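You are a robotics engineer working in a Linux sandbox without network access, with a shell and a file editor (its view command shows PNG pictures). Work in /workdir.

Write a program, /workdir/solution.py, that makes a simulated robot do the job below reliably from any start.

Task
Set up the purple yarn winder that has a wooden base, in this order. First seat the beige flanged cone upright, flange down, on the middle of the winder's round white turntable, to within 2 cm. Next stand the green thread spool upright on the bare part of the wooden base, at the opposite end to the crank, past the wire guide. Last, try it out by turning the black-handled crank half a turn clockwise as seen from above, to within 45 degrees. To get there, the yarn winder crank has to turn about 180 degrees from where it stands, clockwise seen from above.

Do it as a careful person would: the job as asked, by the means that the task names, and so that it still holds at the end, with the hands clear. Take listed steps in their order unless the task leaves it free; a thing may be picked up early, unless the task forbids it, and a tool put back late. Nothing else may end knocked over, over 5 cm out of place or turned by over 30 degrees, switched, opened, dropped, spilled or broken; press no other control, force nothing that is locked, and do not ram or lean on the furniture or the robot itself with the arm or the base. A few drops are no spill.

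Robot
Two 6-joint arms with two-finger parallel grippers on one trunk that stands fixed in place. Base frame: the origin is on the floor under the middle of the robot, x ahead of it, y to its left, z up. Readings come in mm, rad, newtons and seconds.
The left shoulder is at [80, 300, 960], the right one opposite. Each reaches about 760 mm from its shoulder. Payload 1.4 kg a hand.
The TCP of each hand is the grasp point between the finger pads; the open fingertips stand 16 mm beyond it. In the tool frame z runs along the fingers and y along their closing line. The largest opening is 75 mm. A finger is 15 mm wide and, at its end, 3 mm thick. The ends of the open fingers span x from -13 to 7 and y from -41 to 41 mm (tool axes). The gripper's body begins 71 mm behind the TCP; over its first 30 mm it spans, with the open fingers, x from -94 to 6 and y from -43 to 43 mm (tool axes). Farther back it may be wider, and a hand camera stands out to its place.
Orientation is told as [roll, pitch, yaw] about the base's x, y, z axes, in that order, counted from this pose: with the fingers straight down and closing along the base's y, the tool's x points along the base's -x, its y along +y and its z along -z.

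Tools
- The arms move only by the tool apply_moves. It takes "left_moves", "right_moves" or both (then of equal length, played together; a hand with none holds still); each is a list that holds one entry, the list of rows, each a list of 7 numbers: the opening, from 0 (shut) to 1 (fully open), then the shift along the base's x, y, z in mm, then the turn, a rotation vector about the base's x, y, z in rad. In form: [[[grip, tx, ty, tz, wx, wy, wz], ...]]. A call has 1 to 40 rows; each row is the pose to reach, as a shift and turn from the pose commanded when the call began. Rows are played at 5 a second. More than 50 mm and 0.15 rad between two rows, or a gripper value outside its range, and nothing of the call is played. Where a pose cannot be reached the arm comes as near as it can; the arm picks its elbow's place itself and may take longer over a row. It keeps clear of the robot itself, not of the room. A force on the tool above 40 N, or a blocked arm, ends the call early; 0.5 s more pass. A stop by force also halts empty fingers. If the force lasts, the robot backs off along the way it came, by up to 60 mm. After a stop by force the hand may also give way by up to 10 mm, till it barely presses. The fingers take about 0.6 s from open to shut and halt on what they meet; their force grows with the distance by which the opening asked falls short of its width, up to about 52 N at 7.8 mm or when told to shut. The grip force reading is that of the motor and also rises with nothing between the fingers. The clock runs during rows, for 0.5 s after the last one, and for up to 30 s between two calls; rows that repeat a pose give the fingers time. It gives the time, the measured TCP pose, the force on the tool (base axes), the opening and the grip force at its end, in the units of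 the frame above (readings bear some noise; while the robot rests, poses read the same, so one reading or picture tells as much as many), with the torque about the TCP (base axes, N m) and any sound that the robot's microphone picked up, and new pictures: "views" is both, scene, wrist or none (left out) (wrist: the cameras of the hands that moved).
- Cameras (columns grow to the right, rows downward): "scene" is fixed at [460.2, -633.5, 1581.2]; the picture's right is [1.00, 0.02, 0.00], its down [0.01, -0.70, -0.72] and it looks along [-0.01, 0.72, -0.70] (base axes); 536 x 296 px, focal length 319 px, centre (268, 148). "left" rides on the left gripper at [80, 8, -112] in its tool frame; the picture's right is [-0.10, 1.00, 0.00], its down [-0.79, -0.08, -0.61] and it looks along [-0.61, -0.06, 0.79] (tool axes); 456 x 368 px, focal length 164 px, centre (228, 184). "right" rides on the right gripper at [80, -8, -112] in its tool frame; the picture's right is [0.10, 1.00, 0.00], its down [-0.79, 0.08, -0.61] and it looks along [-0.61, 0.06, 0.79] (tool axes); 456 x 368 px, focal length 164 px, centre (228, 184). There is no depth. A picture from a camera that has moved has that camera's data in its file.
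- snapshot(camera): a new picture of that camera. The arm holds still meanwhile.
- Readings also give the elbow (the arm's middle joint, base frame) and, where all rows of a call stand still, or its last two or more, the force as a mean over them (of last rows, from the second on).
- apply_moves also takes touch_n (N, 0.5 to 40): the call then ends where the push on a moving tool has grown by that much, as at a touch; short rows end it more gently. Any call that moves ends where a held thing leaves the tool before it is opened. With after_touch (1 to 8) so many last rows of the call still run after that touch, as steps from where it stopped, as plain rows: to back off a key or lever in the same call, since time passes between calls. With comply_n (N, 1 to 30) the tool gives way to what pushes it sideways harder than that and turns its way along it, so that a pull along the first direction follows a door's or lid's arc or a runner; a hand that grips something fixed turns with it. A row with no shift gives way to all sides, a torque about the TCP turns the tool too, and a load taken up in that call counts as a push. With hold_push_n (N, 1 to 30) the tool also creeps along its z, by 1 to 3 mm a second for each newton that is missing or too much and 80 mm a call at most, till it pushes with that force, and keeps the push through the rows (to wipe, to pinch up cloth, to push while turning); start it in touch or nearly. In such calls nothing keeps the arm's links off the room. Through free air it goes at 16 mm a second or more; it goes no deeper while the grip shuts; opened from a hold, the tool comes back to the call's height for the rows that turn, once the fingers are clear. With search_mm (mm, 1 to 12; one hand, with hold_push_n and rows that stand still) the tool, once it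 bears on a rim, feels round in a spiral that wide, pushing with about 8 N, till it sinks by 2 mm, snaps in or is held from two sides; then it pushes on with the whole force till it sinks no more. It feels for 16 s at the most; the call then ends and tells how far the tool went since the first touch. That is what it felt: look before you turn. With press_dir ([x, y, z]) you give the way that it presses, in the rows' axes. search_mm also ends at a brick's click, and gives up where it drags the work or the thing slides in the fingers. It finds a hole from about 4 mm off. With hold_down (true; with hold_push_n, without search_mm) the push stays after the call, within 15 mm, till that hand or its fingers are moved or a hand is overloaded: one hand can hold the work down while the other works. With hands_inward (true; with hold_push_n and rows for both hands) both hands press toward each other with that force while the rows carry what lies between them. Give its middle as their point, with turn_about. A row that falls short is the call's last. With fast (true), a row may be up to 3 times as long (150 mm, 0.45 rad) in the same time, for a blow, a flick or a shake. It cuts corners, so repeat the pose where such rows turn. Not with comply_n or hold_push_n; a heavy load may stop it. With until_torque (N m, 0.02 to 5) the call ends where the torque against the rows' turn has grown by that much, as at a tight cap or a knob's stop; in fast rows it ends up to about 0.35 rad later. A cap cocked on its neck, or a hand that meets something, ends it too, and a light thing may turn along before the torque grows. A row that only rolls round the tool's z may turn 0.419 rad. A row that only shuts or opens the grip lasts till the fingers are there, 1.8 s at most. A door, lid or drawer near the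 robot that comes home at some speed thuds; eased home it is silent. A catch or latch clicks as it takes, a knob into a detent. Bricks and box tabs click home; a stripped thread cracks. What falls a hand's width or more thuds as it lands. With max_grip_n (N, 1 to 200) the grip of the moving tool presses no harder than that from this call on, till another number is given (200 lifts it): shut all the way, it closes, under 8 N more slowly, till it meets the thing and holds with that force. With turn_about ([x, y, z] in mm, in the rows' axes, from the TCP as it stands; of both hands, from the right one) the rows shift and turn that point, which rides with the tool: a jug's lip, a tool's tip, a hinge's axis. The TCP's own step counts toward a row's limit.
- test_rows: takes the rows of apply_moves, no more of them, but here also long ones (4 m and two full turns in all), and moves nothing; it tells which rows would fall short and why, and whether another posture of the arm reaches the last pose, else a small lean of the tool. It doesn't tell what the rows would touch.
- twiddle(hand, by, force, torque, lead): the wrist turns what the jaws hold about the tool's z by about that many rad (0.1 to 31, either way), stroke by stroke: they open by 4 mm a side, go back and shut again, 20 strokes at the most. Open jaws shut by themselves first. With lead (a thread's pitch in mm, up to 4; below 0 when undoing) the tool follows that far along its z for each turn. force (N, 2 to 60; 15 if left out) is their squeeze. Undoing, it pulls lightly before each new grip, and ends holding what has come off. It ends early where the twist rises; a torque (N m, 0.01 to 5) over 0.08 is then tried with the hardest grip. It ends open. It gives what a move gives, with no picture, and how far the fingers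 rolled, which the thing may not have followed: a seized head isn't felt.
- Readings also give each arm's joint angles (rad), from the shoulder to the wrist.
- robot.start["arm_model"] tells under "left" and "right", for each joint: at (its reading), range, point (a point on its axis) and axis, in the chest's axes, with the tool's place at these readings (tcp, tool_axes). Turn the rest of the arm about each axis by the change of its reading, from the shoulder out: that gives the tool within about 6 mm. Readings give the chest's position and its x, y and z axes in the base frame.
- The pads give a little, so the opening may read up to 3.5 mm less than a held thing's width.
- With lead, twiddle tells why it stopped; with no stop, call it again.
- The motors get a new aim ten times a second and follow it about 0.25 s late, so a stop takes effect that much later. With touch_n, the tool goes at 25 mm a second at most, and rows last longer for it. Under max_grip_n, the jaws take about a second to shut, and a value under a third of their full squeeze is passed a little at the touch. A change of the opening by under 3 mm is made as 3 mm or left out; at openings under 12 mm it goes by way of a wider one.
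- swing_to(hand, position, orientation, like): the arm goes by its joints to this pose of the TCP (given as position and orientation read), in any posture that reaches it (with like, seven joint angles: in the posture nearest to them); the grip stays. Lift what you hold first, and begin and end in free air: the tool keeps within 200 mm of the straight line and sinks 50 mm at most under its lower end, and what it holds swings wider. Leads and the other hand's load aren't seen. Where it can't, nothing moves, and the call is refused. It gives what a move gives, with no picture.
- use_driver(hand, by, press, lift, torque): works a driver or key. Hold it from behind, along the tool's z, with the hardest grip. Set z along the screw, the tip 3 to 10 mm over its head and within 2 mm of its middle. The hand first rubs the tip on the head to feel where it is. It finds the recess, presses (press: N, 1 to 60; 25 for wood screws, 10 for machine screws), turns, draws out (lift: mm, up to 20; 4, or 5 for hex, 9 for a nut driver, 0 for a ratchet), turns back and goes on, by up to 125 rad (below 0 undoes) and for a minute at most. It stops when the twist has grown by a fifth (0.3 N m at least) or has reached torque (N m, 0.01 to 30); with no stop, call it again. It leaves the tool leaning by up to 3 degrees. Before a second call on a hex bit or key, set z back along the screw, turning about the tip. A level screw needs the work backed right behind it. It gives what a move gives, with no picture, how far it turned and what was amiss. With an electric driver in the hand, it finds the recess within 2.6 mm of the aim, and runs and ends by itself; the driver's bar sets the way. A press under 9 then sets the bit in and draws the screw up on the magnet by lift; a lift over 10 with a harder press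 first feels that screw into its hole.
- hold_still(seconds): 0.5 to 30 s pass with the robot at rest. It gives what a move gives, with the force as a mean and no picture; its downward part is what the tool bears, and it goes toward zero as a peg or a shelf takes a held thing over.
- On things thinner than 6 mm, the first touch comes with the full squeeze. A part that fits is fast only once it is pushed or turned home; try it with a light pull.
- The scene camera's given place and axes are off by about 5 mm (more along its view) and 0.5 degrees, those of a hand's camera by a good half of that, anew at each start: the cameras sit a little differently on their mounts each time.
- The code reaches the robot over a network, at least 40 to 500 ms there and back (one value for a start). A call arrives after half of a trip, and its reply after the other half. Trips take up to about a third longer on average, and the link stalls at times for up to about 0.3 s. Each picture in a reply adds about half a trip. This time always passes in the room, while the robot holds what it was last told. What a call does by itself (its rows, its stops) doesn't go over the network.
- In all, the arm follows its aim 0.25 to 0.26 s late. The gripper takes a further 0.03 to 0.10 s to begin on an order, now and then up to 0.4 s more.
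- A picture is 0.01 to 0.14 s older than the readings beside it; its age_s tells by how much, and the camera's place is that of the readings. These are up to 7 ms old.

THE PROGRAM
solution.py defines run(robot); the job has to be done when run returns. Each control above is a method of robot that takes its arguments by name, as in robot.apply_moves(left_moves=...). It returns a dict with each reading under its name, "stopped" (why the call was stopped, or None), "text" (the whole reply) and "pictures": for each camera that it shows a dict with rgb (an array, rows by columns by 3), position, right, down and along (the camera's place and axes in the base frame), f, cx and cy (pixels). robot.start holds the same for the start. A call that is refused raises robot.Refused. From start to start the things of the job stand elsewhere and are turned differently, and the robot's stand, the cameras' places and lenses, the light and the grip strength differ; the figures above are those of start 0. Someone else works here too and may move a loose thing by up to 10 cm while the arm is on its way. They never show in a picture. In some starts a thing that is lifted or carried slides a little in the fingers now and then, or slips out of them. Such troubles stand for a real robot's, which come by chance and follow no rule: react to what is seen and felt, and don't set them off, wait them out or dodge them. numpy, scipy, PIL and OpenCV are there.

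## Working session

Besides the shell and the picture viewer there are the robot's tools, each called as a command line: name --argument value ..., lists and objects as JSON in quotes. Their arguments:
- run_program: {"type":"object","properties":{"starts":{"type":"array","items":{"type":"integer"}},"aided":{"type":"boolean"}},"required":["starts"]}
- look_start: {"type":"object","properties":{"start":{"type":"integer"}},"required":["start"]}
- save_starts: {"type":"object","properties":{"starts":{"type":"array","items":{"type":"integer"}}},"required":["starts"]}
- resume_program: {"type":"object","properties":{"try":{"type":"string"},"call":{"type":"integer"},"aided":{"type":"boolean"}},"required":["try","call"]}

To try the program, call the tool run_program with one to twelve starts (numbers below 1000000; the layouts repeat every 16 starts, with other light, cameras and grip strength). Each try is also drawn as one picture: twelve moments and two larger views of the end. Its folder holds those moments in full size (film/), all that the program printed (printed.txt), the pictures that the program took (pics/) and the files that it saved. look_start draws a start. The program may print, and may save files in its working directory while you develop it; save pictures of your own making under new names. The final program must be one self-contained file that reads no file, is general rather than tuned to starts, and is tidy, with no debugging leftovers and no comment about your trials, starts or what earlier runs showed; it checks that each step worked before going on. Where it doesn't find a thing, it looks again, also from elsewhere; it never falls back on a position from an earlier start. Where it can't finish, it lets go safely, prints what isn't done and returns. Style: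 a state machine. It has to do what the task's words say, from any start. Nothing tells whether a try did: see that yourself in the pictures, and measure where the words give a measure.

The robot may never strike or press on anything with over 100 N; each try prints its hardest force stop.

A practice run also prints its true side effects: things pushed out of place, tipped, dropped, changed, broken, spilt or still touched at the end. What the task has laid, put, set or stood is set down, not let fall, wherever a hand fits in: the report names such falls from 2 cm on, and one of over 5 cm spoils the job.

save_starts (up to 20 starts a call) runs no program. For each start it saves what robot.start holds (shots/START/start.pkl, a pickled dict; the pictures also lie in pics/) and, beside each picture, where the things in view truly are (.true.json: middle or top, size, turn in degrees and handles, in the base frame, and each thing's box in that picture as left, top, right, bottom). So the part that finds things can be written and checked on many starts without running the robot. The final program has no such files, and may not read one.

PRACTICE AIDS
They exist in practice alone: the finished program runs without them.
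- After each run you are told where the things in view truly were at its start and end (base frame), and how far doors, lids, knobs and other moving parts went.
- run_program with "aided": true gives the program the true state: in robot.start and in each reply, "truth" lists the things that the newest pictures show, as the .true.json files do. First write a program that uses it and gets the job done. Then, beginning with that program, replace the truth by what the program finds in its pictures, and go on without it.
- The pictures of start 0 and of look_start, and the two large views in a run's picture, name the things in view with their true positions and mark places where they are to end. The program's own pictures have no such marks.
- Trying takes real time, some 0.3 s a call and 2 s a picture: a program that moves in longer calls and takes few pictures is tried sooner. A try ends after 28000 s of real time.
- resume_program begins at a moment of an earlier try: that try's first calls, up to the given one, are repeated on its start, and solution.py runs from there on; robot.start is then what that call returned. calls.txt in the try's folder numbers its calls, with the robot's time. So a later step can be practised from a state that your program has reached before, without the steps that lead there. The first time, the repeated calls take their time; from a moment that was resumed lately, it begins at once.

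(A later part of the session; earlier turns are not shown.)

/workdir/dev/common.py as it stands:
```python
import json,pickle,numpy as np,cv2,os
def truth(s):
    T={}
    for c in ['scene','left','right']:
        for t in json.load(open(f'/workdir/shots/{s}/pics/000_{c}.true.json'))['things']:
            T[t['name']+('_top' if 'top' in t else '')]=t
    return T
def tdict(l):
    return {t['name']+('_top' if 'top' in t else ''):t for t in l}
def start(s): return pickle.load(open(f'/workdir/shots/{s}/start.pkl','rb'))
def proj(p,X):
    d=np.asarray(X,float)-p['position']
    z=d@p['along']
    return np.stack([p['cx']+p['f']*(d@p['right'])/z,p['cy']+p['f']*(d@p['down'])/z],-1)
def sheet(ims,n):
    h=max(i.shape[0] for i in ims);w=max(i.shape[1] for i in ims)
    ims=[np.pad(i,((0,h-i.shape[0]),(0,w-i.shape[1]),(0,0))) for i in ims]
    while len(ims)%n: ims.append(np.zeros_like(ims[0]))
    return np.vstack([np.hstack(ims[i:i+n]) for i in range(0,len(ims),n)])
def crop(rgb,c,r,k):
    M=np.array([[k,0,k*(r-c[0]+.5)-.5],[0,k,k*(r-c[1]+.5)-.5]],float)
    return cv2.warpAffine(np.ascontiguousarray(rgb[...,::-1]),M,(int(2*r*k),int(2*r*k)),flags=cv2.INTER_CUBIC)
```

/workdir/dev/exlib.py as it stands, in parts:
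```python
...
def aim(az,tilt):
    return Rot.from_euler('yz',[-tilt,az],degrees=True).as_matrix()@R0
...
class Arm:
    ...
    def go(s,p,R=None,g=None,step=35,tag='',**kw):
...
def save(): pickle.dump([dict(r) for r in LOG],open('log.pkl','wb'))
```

```bash
cd /workdir/dev && cat > p1_geom.py <<'E'
"""Sets up the yarn winder: cone on the turntable, spool on the base, crank half a turn.

Things are found by fitting their outlines in the pictures, hand poses are chosen by a
small reach-and-clearance search, and a state machine checks each step before the next.
Lengths are in mm and angles in rad.
"""
import cv2
import numpy as np
from scipy.spatial import ConvexHull
from scipy.spatial.transform import Rotation

DEG = np.pi / 180
UP = np.array([0.0, 0.0, 1.0])


# ---------------------------------------------------------------- geometry

def norm(v):
    return np.linalg.norm(v, axis=-1)


def unit(v):
    return v / np.maximum(norm(v), 1e-9)[..., None]


def wrap(angle):
    return (angle + np.pi) % (2 * np.pi) - np.pi


def bearing(v):
    return np.arctan2(v[..., 1], v[..., 0])


def rot(vector):
    return Rotation.from_rotvec(vector).as_matrix()


def rotvec(matrix):
    return Rotation.from_matrix(matrix).as_rotvec()


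def turn_between(a, b):
    """The shortest rotation vector that takes direction a to direction b."""
    axis = np.cross(a, b)
    return unit(axis) * np.arctan2(norm(axis), a @ b)


class Pose:
    """A place p and axes R; calling it maps points from its own frame outward."""

    def __init__(self, p=(0, 0, 0), R=np.eye(3)):
        self.p, self.R = np.array(p, float), np.array(R, float)

    def __call__(self, points):
        return np.asarray(points, float) @ self.R.T + self.p

    def __matmul__(self, other):
        return Pose(self(other.p), self.R @ other.R)

    @property
    def inv(self):
        return Pose(-self.p @ self.R, self.R.T)

    @property
    def axis(self):
        return self.R[:, 2]

    def shifted(self, shift):
        return Pose(self.p + shift, self.R)

    def turned(self, vector, about):
        return Pose(about + rot(vector) @ (self.p - about), rot(vector) @ self.R)

    def toward(self, other, part):
        return Pose(self.p + part * (other.p - self.p),
                    rot(part * rotvec(other.R @ self.R.T)) @ self.R)


class Solid:
    """A convex piece of a thing, with the name of its colour if its outline is to be seen."""

    def __init__(self, points, colour=None):
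        self.points, self.colour = np.array(points, float), colour
        self.planes = np.unique(ConvexHull(self.points).equations.round(4), axis=0)

    def distance(self, points):
        return (points @ self.planes[:, :3].T + self.planes[:, 3]).max(-1)

    def hides(self, eye, points):
        """Which of the points lie in or behind this solid as seen from the eye."""
        height = self.planes[:, :3] @ eye + self.planes[:, 3]
        slope = (points - eye) @ self.planes[:, :3].T + 1e-9
        enters = np.where(slope < 0, -height / slope, 0).max(1)
        leaves = np.where(slope > 0, -height / slope, 1).min(1)
        return (np.minimum(leaves, 1) - enters) * norm(points - eye) > 1


def drum(radius, low, high, colour=None, top_radius=None, at=(0, 0)):
    angles = np.linspace(0, 2 * np.pi, 24, endpoint=False)
    return Solid([(at[0] + r * np.cos(a), at[1] + r * np.sin(a), z)
                  for r, z in ((radius, low), (top_radius or radius, high)) for a in angles], colour)


def block(low, high, rounding, colour=None):
    """A box with rounded edges."""
    middle, half = np.add(high, low) / 2, np.subtract(high, low) / 2 - rounding
    corners = np.array(list(np.ndindex(2, 2, 2)), float)
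    return Solid([middle + (2 * corner - 1) * (half + rounding * way)
                  for corner in corners for way in unit(corners[1:])], colour)


E
cat > p3_vis.py <<'E'
# ---------------------------------------------------------------- seeing

# Colour as (yellowness, redness) against the picture's grey, and how widely it scatters.
COLOURS = {
    "wood": ((0.30, 0.19), 0.11),
    "purple": ((-0.52, 0.18), 0.25),
    "white": ((0.03, 0.02), 0.14),
    "beige": ((0.21, 0.08), 0.075),
    "green": ((0.39, -0.50), 0.28),
}


def sample(image, pixels):
    flat = pixels.reshape(-1, pixels.shape[-2], 2).astype(np.float32)
    parts = [cv2.remap(image, flat[i:i + 30000], None, cv2.INTER_LINEAR,
                       borderMode=cv2.BORDER_REPLICATE) for i in range(0, len(flat), 30000)]
    return np.concatenate(parts).reshape(pixels.shape[:-1] + image.shape[2:])


class View:
    """One picture, its camera, and its colours freed from light and shade."""

    def __init__(self, picture):
        axes = np.column_stack([picture["right"], picture["down"], picture["along"]])
        self.camera = Pose(picture["position"], rot(rotvec(axes)))
        self.f = picture["f"]
        self.centre = np.array([picture["cx"], picture["cy"]]) - 0.5
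        rgb = cv2.GaussianBlur(np.asarray(picture["rgb"], np.float32), (0, 0), 0.7) + 10
        self.size = np.array(rgb.shape[1::-1])
        level = np.log(rgb) - 0.2 * np.log(1 - (rgb / 272) ** 4)
        hue = np.dstack([level[..., 1] - level[..., 2], level[..., 0] - level[..., 1]])
        self.light = np.log(rgb.max(2))
        lit = self.light > np.percentile(self.light, 35)
        self.light -= np.median(self.light[lit])
        self.hue = hue - np.median(hue[lit], axis=0)
        self.mix = rgb - 0.7 * rgb.mean(2, keepdims=True)
        self.free = np.zeros(rgb.shape[:2], np.float32)
        self.free[2:-2, 2:-2] = 1

    def project(self, points):
        local = self.camera.inv(points)
        return self.centre + self.f * local[..., :2] / np.maximum(local[..., 2:], 1)

    def ray(self, pixel):
        return self.camera.R @ unit(np.append((pixel - self.centre) / self.f, 1))

    def likeness(self, colour):
        hue, scatter = COLOURS[colour]
        return np.exp(-(norm(self.hue - hue) / scatter) ** 2 / 2).astype(np.float32)

    def rim(self, points):
        """The edges, as pairs of points, that make up the outline of a convex solid."""
        local = points - self.camera.p
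        faces = ConvexHull(np.vstack([np.zeros(3), local]), qhull_options="QJ").simplices
        return points[np.sort(faces[(faces == 0).any(1)], axis=1)[:, 1:] - 1]

    def outline(self, points, count):
        """Evenly spread points in view on a convex solid's outline, with outward normals."""
        edges = self.rim(points)
        steps = np.linspace(0, 1, 41)[:, None]
        line = edges[:, :1] + steps * (edges[:, 1:] - edges[:, :1])
        pixels = self.project(line)
        along = np.diff(pixels, axis=1).reshape(-1, 2)
        middles = (line[:, 1:] + line[:, :-1]).reshape(-1, 3) / 2
        inside = ((pixels > 0) & (pixels < self.size - 1)).all(-1)
        length = np.cumsum(norm(along) * (inside[:, 1:] & inside[:, :-1]).ravel())
        if not len(length) or length[-1] < 8:
            return np.zeros((0, 3)), np.zeros((0, 2))
        pick = np.searchsorted(length, np.arange(0.5, length[-1], max(1.5, length[-1] / count)))
        spots, normals = middles[pick], unit(along[pick, ::-1] * [1, -1])
        inward = self.project(spots + 0.01 * (points.mean(0) - spots)) - self.project(spots)
        return spots, -normals * np.sign((normals * inward).sum(1))[:, None]

    def edges(self, pixels, normals, colour, reach):
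        """How far along each normal the colour ends, and how clearly (0 to 1)."""
        offsets = np.arange(-reach - 3, reach + 3.25, 0.5)
        line = pixels[:, None] + offsets[:, None] * normals[:, None]
        if colour == "black":
            unlike = np.maximum(sample(self.light, line) + 1.35, 0) / 0.45
        else:
            hue, scatter = COLOURS[colour]
            unlike = norm(sample(self.hue, line) - hue) / scatter
        free = sample(self.free, line)
        index = np.arange(6, len(offsets) - 6)
        inner = np.minimum(unlike[:, index - 3], unlike[:, index - 5])
        outer = np.maximum(unlike[:, index + 3], unlike[:, index + 5])
        clear = np.clip((outer - inner - 0.4) / 0.8, 0, 1) * np.exp(-(inner / 1.3) ** 4)
        clear *= free[:, index - 3] * free[:, index + 3]
        step = np.maximum(unlike[:, index + 2] - unlike[:, index - 2], 0)
        best = (clear * np.sqrt(step) * np.exp(-(offsets[index] / reach) ** 2 / 3)).argmax(1)
        rows = np.arange(len(pixels))
        blend = sample(self.mix, line)[rows[:, None], index[best][:, None] + np.arange(-4, 5)]
        blend -= blend[:, -1:]
        share = (blend * blend[:, :1]).sum(-1) / ((blend[:, :1] ** 2).sum(-1) + 1e-6)
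        fine = (np.clip(share, 0, 1).sum(1) - 4.5) / 2
        return offsets[index[best]] + fine, clear[rows, best] * (best > 0) * (best < len(index) - 1)

    def measure(self, solids, pose, reach, others=()):
        """Compares the visible outline of a posed thing with the picture."""
        found = [np.zeros((0, 7))]
        blockers = [(solids, pose), *others]
        for solid in solids:
            if solid.colour is None:
                continue
            spots, normals = self.outline(pose(solid.points), 90)
            for pieces, place in blockers:
                eye, back = place.inv(self.camera.p), place.inv
                for piece in pieces:
                    if piece is not solid and len(spots):
                        shown = ~piece.hides(eye, back(spots))
                        spots, normals = spots[shown], normals[shown]
            if len(spots):
                pixels = self.project(spots)
                shown = sample(self.free, pixels[None])[0] > 0.99
                offset, clear = self.edges(pixels, normals, solid.colour, reach)
                found.append(np.column_stack([spots, normals, offset, clear])[shown])
        found = np.vstack(found)
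        return found[:, :3], found[:, 3:5], found[:, 5], found[:, 6]

    def fit(self, solids, pose, slack, prior=None, others=(), reaches=(9, 7, 5, 4, 3, 3)):
        """Moves a pose until the thing's outline lies on the picture's edges.

        slack is how far its middle may shift and its axes may turn from the prior pose.
        Gives the pose, the share of the outline that agrees, and the outline's point count.
        """
        prior = prior or pose
        middle = np.vstack([solid.points for solid in solids]).mean(0)
        stiffness = np.diag(1 / np.square(slack))
        for reach in reaches:
            spots, normals, offset, clear = self.measure(solids, pose, reach, others)
            if clear.sum() < 5:
                return pose, 0.0, len(spots)
            local = self.camera.inv(spots)
            slope = np.column_stack([normals, -(normals * local[:, :2]).sum(1) / local[:, 2]])
            slope = self.f / local[:, 2:] * slope @ self.camera.R.T
            slope = np.hstack([slope, np.cross(spots - pose(middle), slope)])
            strayed = np.append(pose(middle) - prior(middle), rotvec(pose.R @ prior.R.T))
            step = np.zeros(6)
            for width in np.geomspace(reach, max(0.7, reach / 5), 5):
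                weight = clear / (1 + ((offset - slope @ step) / width) ** 2) ** 2
                step = np.linalg.solve(slope.T * weight @ slope + stiffness,
                                       slope.T @ (weight * offset) - stiffness @ strayed)
            pose = pose.turned(step[3:], pose(middle)).shifted(step[:3])
        agrees = (np.abs(offset - slope @ step) < 1.5) & (clear > 0.3)
        self.dbg = (spots, normals, offset - slope @ step, clear, offset)
        return pose, agrees.mean(), len(spots)


E
cat > calib.py <<'E'
from common import *
exec(open('p1_geom.py').read());exec(open('p3_vis.py').read())
np.set_printoptions(precision=1,suppress=True,linewidth=200)
D=dict(br=3,pw=37,py0=-17,py1=133,pz0=36,pz1=60,pr=10,ww=40,wy0=-20,wy1=136,wz1=36,wr=5,tr=31,tz0=63,tz1=68,kr=7.5,kz0=82,kz1=110)
def winder(d,ang=0):
    return [block((-75,-160,0),(75,160,16),d['br'],'wood'),block((-d['pw'],d['py0'],d['pz0']),(d['pw'],d['py1'],d['pz1']),d['pr'],'purple'),
     block((-d['ww'],d['wy0'],16),(d['ww'],d['wy1'],d['wz1']),d['wr'],'white'),drum(d['tr'],d['tz0'],d['tz1'],'white',at=(0,15)),drum(d['kr'],d['kz0'],d['kz1'],'black',at=(-45*np.cos(ang),110+45*np.sin(ang)))]
def wpose(T):
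    a=np.array(T["yarn winder's yarn stand_top"]['top']);b=np.array(T['yarn winder crank']['pivot']);c=np.array(T['yarn winder spindle_top']['top'])
    yaw=bearing(b-a)-np.pi/2;R=rot(UP*yaw);p=(a+b+c-R[:,1]*15)/3;p[2]=a[2]-16
    return Pose(p,R)
def draw(v,pic,k=2):
    im=cv2.resize(np.ascontiguousarray(pic['rgb'][...,::-1]),None,fx=k,fy=k,interpolation=cv2.INTER_CUBIC)
    s,n,res,cl,off=v.dbg
    for px,r,c in zip(v.project(s),res,cl):
        cv2.circle(im,tuple(int(x) for x in ((px+.5)*k)),1,(0,255,0) if abs(r)<1.5 and c>.3 else (0,0,255),-1)
    return im
if __name__=='__main__':
    data=[]
    for s in range(16): data.append((f's{s}',start(s)['pictures']['scene'],wpose(truth(s)),0,None))
    for r in pickle.load(open('../runs/002_start0/log.pkl','rb')):
        if r['tag'] in('thread spool150','stand','sp150','sp60','h120','h50'):
            data.append((r['tag'],r['pictures'][r['hand']],wpose(truth(0)),tdict(r['truth'])['yarn winder crank']['now']*DEG,np.array(r[r['hand']+'_position'])))
    V=[View(d[1]) for d in data]
    for v,d in zip(V,data):
        if d[4] is not None:
            n,lab=cv2.connectedComponents((v.light<-.75).astype(np.uint8));v.free[cv2.dilate((lab==lab[340,228]).astype(np.uint8),np.ones((5,5)))>0]=0
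    sl=lambda d:[30,30,30,.1,.1,.1] if d[4] is not None else [15,15,15,.01,.01,.03]
    P=[v.fit(winder(D,d[3]),d[2],sl(d),reaches=(20,15,12,9,7,5,4,3,3))[0] for v,d in zip(V,data)]
    def cost(D):
        c=0;W={a:winder(D,a) for a in {d[3] for d in data}}
        for v,d,p in zip(V,data,P):
            v.fit(W[d[3]],p,sl(d),prior=d[2],reaches=(4,));_,_,res,cl,_=v.dbg
            c+=np.sum(cl*res**2/(res**2+1))/cl.sum()
        return c
    for st in (2,1,1,.5):
        c0=cost(D)
        for k in D:
            for sg in (1,-1):
                while True:
                    E=dict(D);E[k]+=sg*st
                    if k[1]=='r' and E[k]<.5: break
                    c=cost(E)
                    if c<c0:c0,D=c,E
                    else:break
        P=[v.fit(winder(D,d[3]),p,sl(d),prior=d[2])[0] for v,d,p in zip(V,data,P)]
        print(c0,D,flush=True)
    ims=[]
    for v,d,p in zip(V,data,P):
        p,a,n=v.fit(winder(D,d[3]),p,sl(d),prior=d[2]);E=d[2]@p.inv
        x=d[4] if d[4] is not None else p.p
        print(d[0],round(a,2),n,E(x)-x,rotvec(E.R)/DEG)
        if d[4] is not None: ims.append(draw(v,d[1])[::-1,::-1][250:])
    cv2.imwrite('v.png',sheet(ims,2))
    pickle.dump((D,[(d[0],d[1],p.p,p.R) for d,p in zip(data,P)]),open('calib.pkl','wb'))
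E
time python3 calib.py
```

```text
2.5633632112696207 {'br': 5, 'pw': 39, 'py0': -19, 'py1': 137, 'pz0': 38, 'pz1': 60, 'pr': 10, 'ww': 40, 'wy0': -18, 'wy1': 136, 'wz1': 34, 'wr': 5, 'tr': 33, 'tz0': 63, 'tz1': 68, 'kr': 7.5, 'kz0': 80, 'kz1': 110}
2.357908557586272 {'br': 5, 'pw': 39, 'py0': -19, 'py1': 139, 'pz0': 37, 'pz1': 59, 'pr': 10, 'ww': 40, 'wy0': -19, 'wy1': 136, 'wz1': 35, 'wr': 6, 'tr': 33, 'tz0': 63, 'tz1': 69, 'kr': 7.5, 'kz0': 80, 'kz1': 109}
2.3444207368183334 {'br': 4, 'pw': 39, 'py0': -19, 'py1': 139, 'pz0': 37, 'pz1': 60, 'pr': 11, 'ww': 40, 'wy0': -20, 'wy1': 136, 'wz1': 36, 'wr': 6, 'tr': 33, 'tz0': 63, 'tz1': 69, 'kr': 7.5, 'kz0': 81, 'kz1': 109}
2.2902677493835943 {'br': 4, 'pw': 39.5, 'py0': -19.5, 'py1': 139, 'pz0': 37, 'pz1': 59.5, 'pr': 11, 'ww': 40.5, 'wy0': -19.5, 'wy1': 136, 'wz1': 36, 'wr': 6.5, 'tr': 33, 'tz0': 63.5, 'tz1': 69, 'kr': 7.5, 'kz0': 80.5, 'kz1': 109.5}
s0 0.94 262 [ 3.3 -7.9  4.1] [-0.1 -0.1 -0.1]
s1 0.94 231 [-8.4 -2.3 -0.2] [-0.1  0.1  0.4]
s2 0.94 292 [4.1 7.1 7.6] [-0.2  0.3  0.1]
s3 0.88 258 [ 6.4 -5.  16.5] [ 0.2  0.1 -0.3]
s4 0.86 276 [-2.8 -6.6  2.5] [-0.3 -0.  -0.4]
s5 0.94 257 [ 4.7 -8.2 -0.5] [-0.3  0.2 -0.2]
s6 0.94 279 [12.6  0.  -0.9] [-0.2 -0.1 -0.4]
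s7 0.95 272 [ 2.8 -1.5 -2.4] [-0.3 -0.   0. ]
s8 0.93 284 [ 9.2 -4.  -0. ] [-0.2 -0.  -0.2]
s9 0.94 274 [13.2 -9.   5.5] [-0.  -0.1 -0.1]
s10 0.94 270 [ -0.9 -10.1  -2.5] [-0.3 -0.1  0.1]
s11 0.84 297 [-4.8 -0.1  2.3] [-0.2  0.3  0.1]
s12 0.92 259 [ 0.4 -0.2  3. ] [-0.1  0.1  0.4]
s13 0.95 297 [14.6 -2.1  7.8] [-0.3 -0.1  0.4]
s14 0.95 297 [ 6.7 -2.6  3.9] [-0.4  0.1  0.4]
s15 0.92 223 [ 0.7 -3.4  4.6] [-0.  -0.2  0.1]
thread spool150 0.9 303 [-9.1 -2.  15.6] [ 0.6 -2.7 -2. ]
stand 0.9 292 [-5.  -0.6 12.2] [ 0.6 -2.3 -1.9]
sp150 0.87 324 [ 2.1  3.  -5.7] [ 1.3  1.9 -2.1]
sp60 0.72 222 [ 0.8  2.7 -7.8] [ 1.4  1.7 -2.4]
h120 0.8 266 [ 0.3  0.6 -4.7] [ 1.4  2.2 -2. ]
h50 0.55 164 [ 1.6  2.2 -4.1] [ 1.4  4.4 -2. ]
real	0m29.878s
user	0m28.075s
sys	0m0.387s
```

View /workdir/dev/v.png

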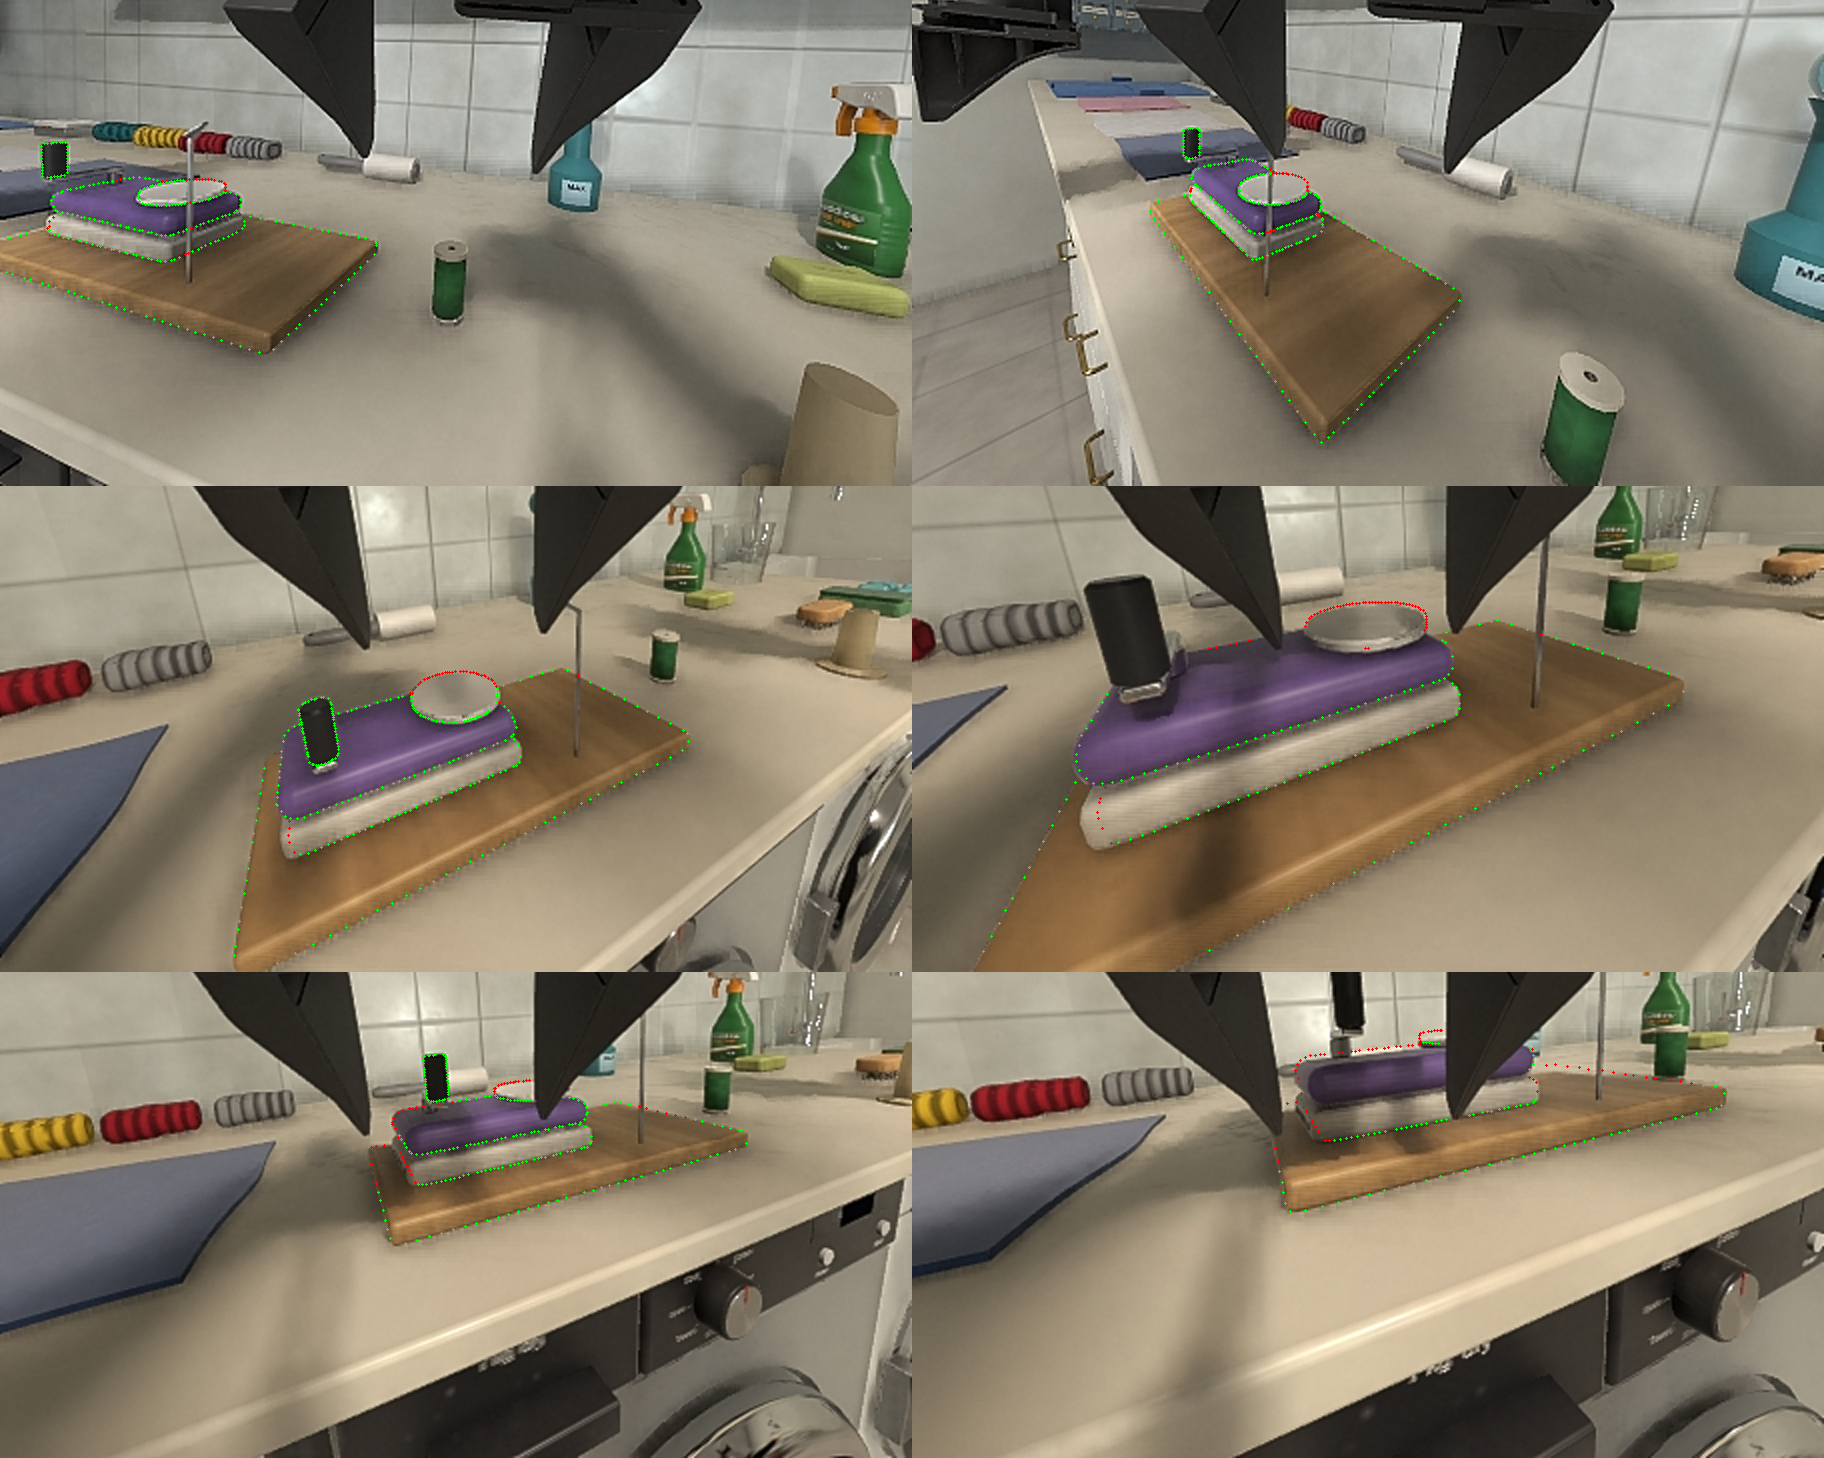

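```bash
cd /workdir/dev && cat > calib2.py <<'E'
from calib import *
D,data=pickle.load(open('calib.pkl','rb'));data={d[0]:d for d in data}
def rayw(tag,px):
    d=data[tag];v=View(d[1]);W=Pose(d[2],d[3]).inv
    return W(v.camera.p),W.R@v.ray(np.array(px,float))
def hp(x,y): return (455-(x/2-.25),367-((y+250)/2-.25))
def sp(s,x,y):
    c=proj(start(s)['pictures']['scene'],truth(s)['yarn winder spindle_top']['top'])+[0,-5]
    return c-65+(np.array([x%520,y%520])+.5)/4-.5
def onz(r,z): return r[0]+r[1]*(z-r[0][2])/r[1][2]
def tri(rs):
    A=sum(np.eye(3)-np.outer(d,d) for o,d in rs);return np.linalg.solve(A,sum((np.eye(3)-np.outer(d,d))@o for o,d in rs))
print('foot',onz(rayw('thread spool150',hp(190,282)),16),onz(rayw('sp150',hp(577,270)),16),onz(rayw('s11',sp(11,203,203)),16))
print('top',tri([rayw('thread spool150',hp(191,138)),rayw('sp150',hp(579,124)),rayw('s14',sp(14,1150,218)),rayw('s2',sp(2,126,788))]))
print('tip',tri([rayw('thread spool150',hp(208,123)),rayw('s14',sp(14,1197,211)),rayw('s2',sp(2,166,787))]))
for p in [(195,63),(213,96),(182,80)]: print(onz(rayw('s11',sp(11,*p)),141))
for p in [(845,657),(817,662),(832,680)]: print(onz(rayw('s4',sp(4,*p)),141))
L={r['tag']:r for r in pickle.load(open('../runs/002_start0/log.pkl','rb'))}
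def cone(d): return [drum(27,0,d['ft'],'beige'),drum(d['r0'],d['ft'],70,'beige',d['r1'])]
def spool(d): return [drum(13.5,0,d['a']),drum(d['r'],d['a'],56-d['a'],'green'),drum(13.5,56-d['a'],56)]
ims=[]
for name,mk,D,tags in(('yarn cone',cone,dict(ft=4,r0=15,r1=12),['yarn cone150','yarn cone70','yarn cone0','yarn conelift']),('thread spool',spool,dict(a=4,r=12.5),['thread spool150','thread spool70','thread spool0','thread spoollift','stand'])):
    V=[View(L[t]['pictures']['right']) for t in tags]
    T=[Pose(np.r_[tdict(L[t]['truth'])[name]['centre'][:2],tdict(L[t]['truth'])[name]['foot_top_z'][0]]) for t in tags]
    sl=[30,30,30,.07,.07,.01]
    P=[v.fit(mk(D),t,sl,reaches=(20,20,15,15,12,9,7,5,4,3,3))[0] for v,t in zip(V,T)]
    def cost(D):
        c=0
        for v,t,p in zip(V,T,P):
            v.fit(mk(D),p,sl,prior=t,reaches=(4,3));_,_,res,cl,_=v.dbg;c+=np.sum(cl*res**2/(res**2+1))/cl.sum()
        return c
    for st in (1,.5,.25):
        c0=cost(D)
        for k in D:
            if k=='a':continue
            for sg in (1,-1):
                while True:
                    E=dict(D);E[k]+=sg*st;c=cost(E)
                    if c<c0:c0,D=c,E
                    else:break
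    print(D,c0)
    for v,t,p,tag in zip(V,T,P,tags):
        p,a,n=v.fit(mk(D),p,sl,prior=t);print(tag,round(a,2),n,t([0,0,35])-p([0,0,35]),rotvec(p.R.T)/DEG)
        c=v.project(p([0,0,30]))*3;ims.append(crop(draw(v,L[tag]['pictures']['right'],3)[...,::-1],c,180,1)[::-1,::-1])
# gripper outlines
def tool(r,h): return Pose(r[h+'_position'],Rotation.from_euler('xyz',r[h+'_orientation']).as_matrix()@np.diag([-1.,1,-1]))
def fingers(w):
    return [Solid([(x,s*(w/2+t),z) for z,x0,x1,th in((16,-10,6,3),(-55,-40,8,34),(-72,-90,8,34)) for x in(x0,x1) for t in(0,th)]) for s in(1,-1)]+[block((-94,-52,-200),(8,52,-62),2)]
g=[]
for t in('thread spool150','thread spoollift','sp150'):
    r=L[t];h=r['hand'];v=View(r['pictures'][h]);im=np.ascontiguousarray(r['pictures'][h]['rgb'][...,::-1])
    print((tool(r,h).inv@v.camera).p)
    for s in fingers(r[h+'_grip_width']): cv2.polylines(im,[cv2.convexHull(v.project(tool(r,h)(s.points)).round().clip(-3000,3000).astype(np.int32))],True,(0,255,255))
    g.append(cv2.resize(im[::-1,::-1][20:280,80:380],None,fx=2,fy=2))
cv2.imwrite('v.png',np.vstack([sheet(ims,5),sheet(g,3)]))
E
python3 calib2.py
```

```text
foot [-49.9 -60.4  16. ] [-51.2 -60.7  16. ] [-49.2 -59.6  16. ]
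top [-49.4 -60.4 131.3]
tip [-28.4 -50.  141.5]
[-45.1 -53.  141. ]
[-34.7 -33.6 141. ]
[-33.5 -51.3 141. ]
[-49.  -50.7 141. ]
[-30.5 -48.6 141. ]
[-39.9 -32.7 141. ]
{'ft': 3.5, 'r0': 15, 'r1': 12} 0.35733708114395535
yarn cone150 0.82 129 [-3.  -4.9 18.8] [ 0.5 -2.4  0. ]
yarn cone70 0.77 160 [-11.4  -9.2  12.2] [ 0.4 -3.  -0. ]
yarn cone0 0.56 156 [-5.7 -0.9  8.5] [ 0.6 -2.8  0. ]
yarn conelift 0.83 126 [-3.3 -1.   8.1] [ 0.8 -2.9  0. ]
{'a': 4, 'r': 13.25} 0.09436121213475823
thread spool150 0.96 49 [-14.8  -6.   30.2] [-0.  -0.1  0. ]
thread spool70 1.0 61 [-15.3  -5.3  23. ] [ 0.1 -0.6 -0. ]
thread spool0 1.0 74 [-15.   -1.7  15.8] [ 0.3 -0.8  0. ]
thread spoollift 1.0 73 [-14.6  -1.7  15.5] [ 0.6 -1.9  0. ]
stand 0.95 59 [-13.8  -0.7  27.2] [ 0.7 -0.5  0. ]
[  79.5   -8.3 -111.5]
[  79.5   -7.9 -111.7]
[  81.5    8.  -110.5]
```

View /workdir/dev/v.png

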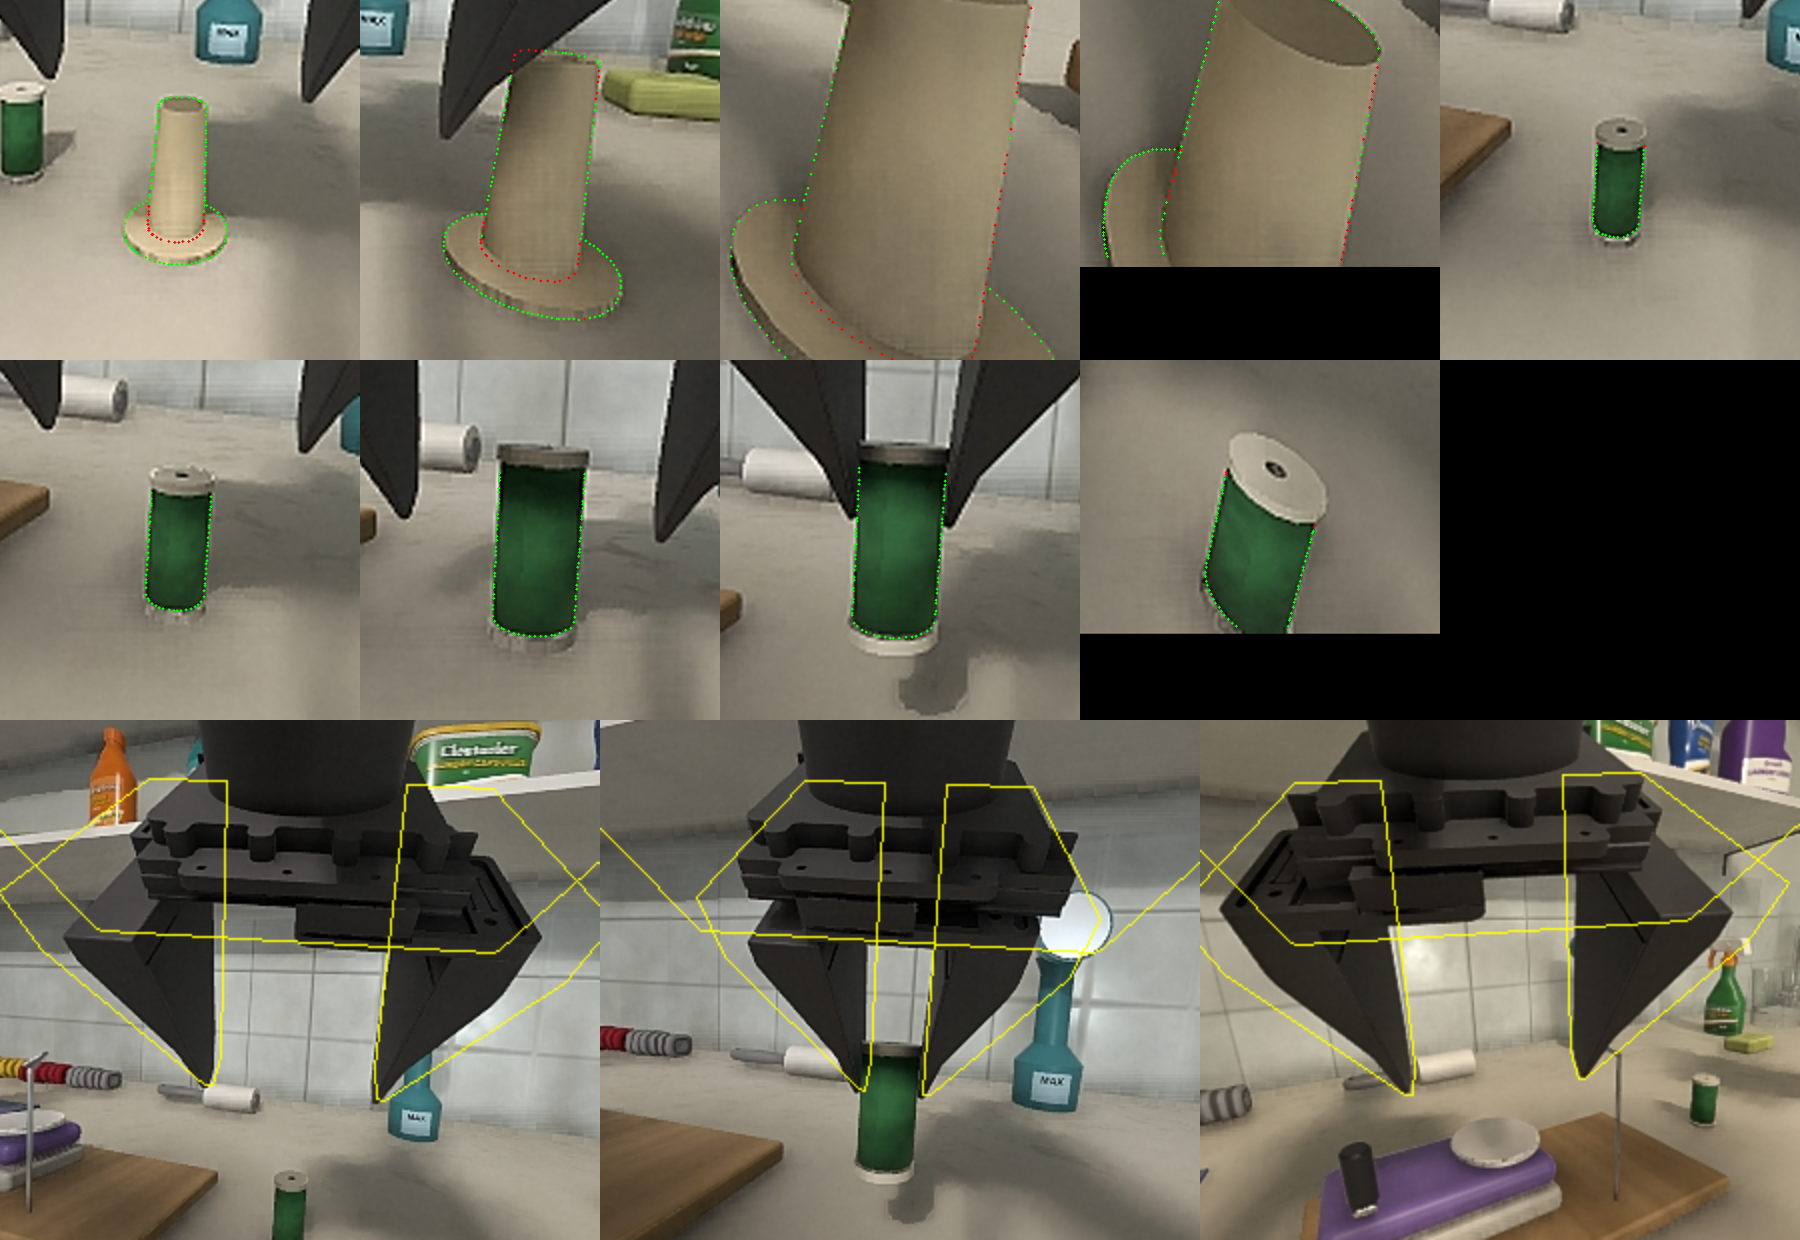

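```bash
cd /workdir/dev && cat > p4_kin.py <<'E'
# ---------------------------------------------------------------- arms

FINGERS_DOWN = np.diag([-1.0, 1.0, -1.0])


class Kinematics:
    """Closed-form joint solution of one arm, with the link lengths of its arm model.

    The joints are: swivel, shoulder, elbow, wrist pitch, wrist yaw, roll.
    """

    def __init__(self, model, chest):
        point, axis = np.array(model["point"]), unit(np.array(model["axis"]))
        self.foot = chest(point[0])
        self.shoulder = np.array([norm(point[1, :2] - point[0, :2]), chest(point[1])[2]])
        upper, fore = point[3] - point[1], point[4] - point[3]
        self.upper, self.fore = norm(upper), norm(fore)
        wrist = point[5] + axis[5] * ((point[6] - point[5]) @ axis[5])
        self.palm = norm(wrist - point[4])
        self.wrist = (wrist - model["tcp"]) @ np.array(model["tool_axes"]).T
        straight = model["at"][3] - norm(turn_between(upper, fore))
        span = np.array(model["range"])
        self.low, self.high = np.array([
            (-2.5, 2.5), span[1], (0, span[3, 1] - straight), span[4],
            span[5] - np.pi / 2, span[6]]).T

    def solve(self, p, R):
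        """Joints for tool poses, and the room (mm) left before the reach or a joint ends."""
        wrist = p + R @ self.wrist
        swivel = bearing(wrist - self.foot)
        out = np.stack([np.cos(swivel), np.sin(swivel), 0 * swivel], -1)
        side, fingers = np.cross(UP, out), R[..., 2]
        pitch = np.pi - np.arctan2((fingers * out).sum(-1), -fingers[..., 2])
        yaw = np.arcsin(np.clip((fingers * side).sum(-1), -1, 1))
        unrolled = np.cos(pitch)[..., None] * out - np.sin(pitch)[..., None] * UP
        roll = np.arctan2((np.cross(unrolled, R[..., 0]) * fingers).sum(-1),
                          (unrolled * R[..., 0]).sum(-1))
        far = norm((wrist - self.foot)[..., :2]) - self.shoulder[0] - self.palm * np.sin(pitch)
        high = wrist[..., 2] - self.shoulder[1] - self.palm * np.cos(pitch)
        span = np.hypot(far, high)
        elbow = np.arccos(np.clip((span ** 2 - self.upper ** 2 - self.fore ** 2)
                                  / (2 * self.upper * self.fore), -1, 1))
        shoulder = np.arctan2(far, high) - np.arctan2(self.fore * np.sin(elbow),
                                                      self.upper + self.fore * np.cos(elbow))
        joints = np.stack([swivel, shoulder, elbow, pitch - shoulder - elbow, yaw, roll], -1)
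        room = np.minimum(np.delete(joints - self.low, 2, -1).min(-1), (self.high - joints).min(-1))
        return joints, np.minimum(self.upper + self.fore - span, 150 * room)

    def tool(self, joints):
        swivel, shoulder, elbow, pitch, yaw, roll = joints
        slopes = np.cumsum([shoulder, elbow, pitch])
        links = np.array([self.upper, self.fore, self.palm])
        far, high = self.shoulder + [links @ np.sin(slopes), links @ np.cos(slopes)]
        R = Rotation.from_euler("ZYXZ"[:3], [swivel, slopes[2], -yaw]).as_matrix() @ rot(UP * roll)
        wrist = rot(UP * swivel) @ [far, 0, high] + self.foot * [1, 1, 0]
        return Pose(wrist - R @ self.wrist, R)


E
sed -i 's/"ZYXZ"\[:3\]/"ZYX"/' p4_kin.py
cat > z.py <<'E'
from calib import *
exec(open('p4_kin.py').read())
np.set_printoptions(precision=2)
st=start(0);ch=Pose(st['chest position'],np.array(st['chest axes']).T)
K={h:Kinematics(st['arm_model'][h],ch) for h in('left','right')}
for s in (0,4,9):
  for h in K: print(vars(Kinematics(start(s)['arm_model'][h],ch)) if s==0 else Kinematics(start(s)['arm_model'][h],ch).wrist,start(s)[h+'_orientation'],start(s)[h+'_joint angles'])
def tool(r,h): return Pose(r[h+'_position'],Rotation.from_euler('xyz',r[h+'_orientation']).as_matrix()@np.diag([-1.,1,-1]))
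q0=0
for r in pickle.load(open('../runs/002_start0/log.pkl','rb'))[10:24]:
    h=r['hand'];t=tool(r,h);q,m=K[h].solve(t.p,t.R);f=K[h].tool(q)
    qc,_=K[h].solve(*r['cmd'])
    print(r['tag'][-9:].ljust(9),q,r[h+'_joint angles'][1:],(f.p-t.p).round(1),round(norm(rotvec(f.R@t.R.T)),3),'| move',((q-q0)/DEG).round(0),'lag',(qc-q)/DEG);q0=q
E
python3 z.py
cat > ex2.py <<'E'
def run(robot):
    T=tdict(robot.start['truth'])
    L,Rr=Arm(robot,'left'),Arm(robot,'right')
    try:
        Rr.go(Rr.cp+[0,0,90]);Rr.go([450,-300,1060],aim(0,45));L.go(L.cp+[0,0,90]);L.go([450,300,1060],aim(0,45))
        z=T['yarn cone']['foot_top_z'][0]
        R=aim(-7,80);p=np.array([760,-385,z+130.])
        Rr.go(p,R,views='both',tag='cam')
        for h in range(100,20,-8):
            r=Rr.go([760,-385,z+h],R,tag=f'cam{h}',**({'views':'both'} if h in(84,28) else {}))
            print('   camera height',(Rr.p+Rr.R@[80,-8,-112])[2]-z)
        Rr.go(p+[0,0,50],R);Rr.go([450,-300,1060],aim(0,45))
        c=np.array(T["yarn winder crank"]['handles'][0]);pv=np.array(T["yarn winder crank"]['pivot']);pv[2]=c[2]
        R=aim(-5,55);L.go(c-R[:,2]*70,R,views='wrist',tag='h70')
        e=L.cp-L.p+[0,0,4]
        L.go(c+e,R,views='both',tag='h0')
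        L.go(c+e,R,g=0,max_grip_n=10,tag='shut',views='wrist')
        for a in range(20,181,20):
            r=L.go(pv+Rot.from_euler('z',-a,degrees=True).apply(c-pv)+e,R,step=6,tag=f'a{a}',**({'views':'both'} if a%60==0 else {}))
            T.update(tdict(r['truth']));print('   ',T['yarn winder crank']['now'],np.array(T['yarn winder crank']['handles'][0])-L.p,T['yarn winder']['centre'])
        L.go(L.cp,g=1,views='wrist',tag='open');L.go(L.cp+[-40,0,70],views='both',tag='off')
    finally: save()
E
cat exlib.py ex2.py > ../solution.py
```

```text
{'foot': array([ 59.9, 300.2, 919.2]), 'shoulder': array([ 20. , 960.1]), 'upper': np.float64(264.03681561479266), 'fore': np.float64(252.21441275232465), 'palm': np.float64(73.94284653300708), 'wrist': array([ -43.98,   -0.03, -166.31]), 'low': array([-2.5 , -1.54,  0.  , -1.54, -1.54, -2.06]), 'high': array([2.5 , 2.06, 2.81, 1.54, 1.54, 2.06])} [-0.007, -0.004, -0.009] [0.005, 0.466, 0.0, 1.628, 1.044, 1.564, -0.005]
{'foot': array([  59.9, -299.8,  919.2]), 'shoulder': array([ 20. , 960.1]), 'upper': np.float64(263.9481199023778), 'fore': np.float64(252.27639604211882), 'palm': np.float64(74.02356230953347), 'wrist': array([ -43.97,    0.05, -166.26]), 'low': array([-2.5 , -1.54,  0.  , -1.54, -1.54, -2.06]), 'high': array([2.5 , 2.06, 2.81, 1.54, 1.54, 2.06])} [-0.004, 0.014, 0.0] [-0.005, 0.468, 0.0, 1.632, 1.058, 1.574, -0.005]
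[ -43.97    0.04 -166.26] [-0.005, -0.007, -0.009] [0.003, 0.464, 0.0, 1.627, 1.044, 1.564, -0.005]
[ -43.94    0.08 -166.34] [-0.009, -0.004, -0.003] [-1.365, 0.286, 0.0, 1.475, 1.372, 1.569, -1.361]
[ -44.     -0.01 -166.32] [0.009, -0.009, -0.009] [0.003, 0.468, 0.0, 1.627, 1.038, 1.58, -0.005]
[ -44.07    0.05 -166.33] [-0.017, -0.002, -0.001] [-1.028, 0.087, 0.0, 2.108, 0.93, 1.578, -1.026]
open      [ 0.02  0.46  1.29  0.68 -0.    0.  ] [0.463, 0.0, 1.536, 0.443, 1.574, 0.002] [-0.  0.  0.] 0.0 | move [ 1. 27. 74. 39. -0.  0.] lag [ 0.01 -0.07  0.11 -0.16 -0.01  0.01]
back      [ 0.02  0.07  1.39  1.   -0.    0.  ] [0.07, 0.0, 1.628, 0.763, 1.576, 0.003] [ 0.  0. -0.] 0.0 | move [  0. -22.   5.  18.  -0.   0.] lag [-0.33 -0.89  0.05 -0.26  0.21 -0.12]
 spool150 [0.19 0.14 1.41 0.8  0.   0.  ] [0.138, 0.0, 1.649, 0.564, 1.567, 0.0] [-0.  0.  0.] 0.0 | move [ 10.   4.   1. -11.   0.  -0.] lag [ 0.11  0.78  0.53 -1.05 -0.11 -0.06]
d spool70 [0.19 0.37 1.35 0.64 0.   0.  ] [0.372, 0.0, 1.592, 0.403, 1.569, 0.002] [0. 0. 0.] 0.0 | move [ 0. 13. -3. -9. -0.  0.] lag [ 0.    0.89 -0.53 -0.96 -0.04 -0.14]
ad spool0 [0.19 0.63 1.17 0.57 0.   0.  ] [0.625, 0.0, 1.414, 0.328, 1.567, 0.002] [0. 0. 0.] 0.0 | move [ -0.  15. -10.  -4.   0.  -0.] lag [ 0.17  1.07 -0.97 -0.69 -0.11 -0.06]
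spoolshut [0.19 0.63 1.17 0.57 0.   0.  ] [0.628, 0.0, 1.408, 0.325, 1.567, 0.002] [0. 0. 0.] 0.0 | move [-0.  0. -0. -0.  0. -0.] lag [ 0.17  0.92 -0.56 -0.67 -0.12 -0.06]
spoolshut [0.19 0.63 1.17 0.57 0.   0.  ] [0.628, 0.0, 1.408, 0.325, 1.567, 0.002] [0. 0. 0.] 0.0 | move [0. 0. 0. 0. 0. 0.] lag [ 0.17  0.92 -0.56 -0.67 -0.12 -0.06]
spoollift [0.19 0.63 0.97 0.78 0.   0.  ] [0.63, 0.0, 1.211, 0.543, 1.567, 0.002] [ 0.  0. -0.] 0.0 | move [  0.   0. -11.  13.   0.   0.] lag [ 0.17 -0.99 -0.14 -0.56 -0.17 -0.06]
low       [0.19 0.63 1.09 0.63 0.   0.  ] [0.627, 0.0, 1.332, 0.393, 1.567, 0.002] [0. 0. 0.] 0.0 | move [ 0. -0.  7. -9. -0.  0.] lag [ 0.17  0.24  1.53 -1.56 -0.17 -0.06]
touch     [0.19 0.64 1.18 0.5  0.   0.  ] [0.639, 0.0, 1.419, 0.262, 1.567, 0.002] [ 0. -0.  0.] 0.0 | move [ 0.  1.  5. -8.  0.  0.] lag [0. 0. 0. 0. 0. 0.]
open      [0.19 0.64 1.18 0.5  0.   0.  ] [0.639, 0.0, 1.419, 0.265, 1.567, 0.002] [0. 0. 0.] 0.0 | move [-0.  0.  0.  0. -0.  0.] lag [ 0.   -0.02 -0.01 -0.26  0.04 -0.04]
back      [0.19 0.16 1.42 0.78 0.   0.  ] [0.155, 0.0, 1.655, 0.538, 1.571, 0.0] [-0.  0.  0.] 0.0 | move [  0. -28.  14.  16.  -0.  -0.] lag [-0.03 -0.18  0.15  0.52 -0.04 -0.08]
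stand     [ 0.35  0.56  0.74  1.17  0.22 -0.27] [0.564, 0.0, 0.974, 0.934, 1.356, -0.269] [ 0. -0.  0.] 0.0 | move [  9.  23. -39.  23.  12. -15.] lag [-0.06  0.86 -0.61 -0.17  0.53 -0.38]
          [ 0.   -0.1   1.51  1.03 -0.   -0.01] [-0.103, 0.0, 1.752, 0.791, 1.571, -0.007] [ 0.  0. -0.] 0.0 | move [-20. -38.  45.  -8. -12.  15.] lag [-0.15 -0.54  0.67  0.09  0.06  0.41]
```

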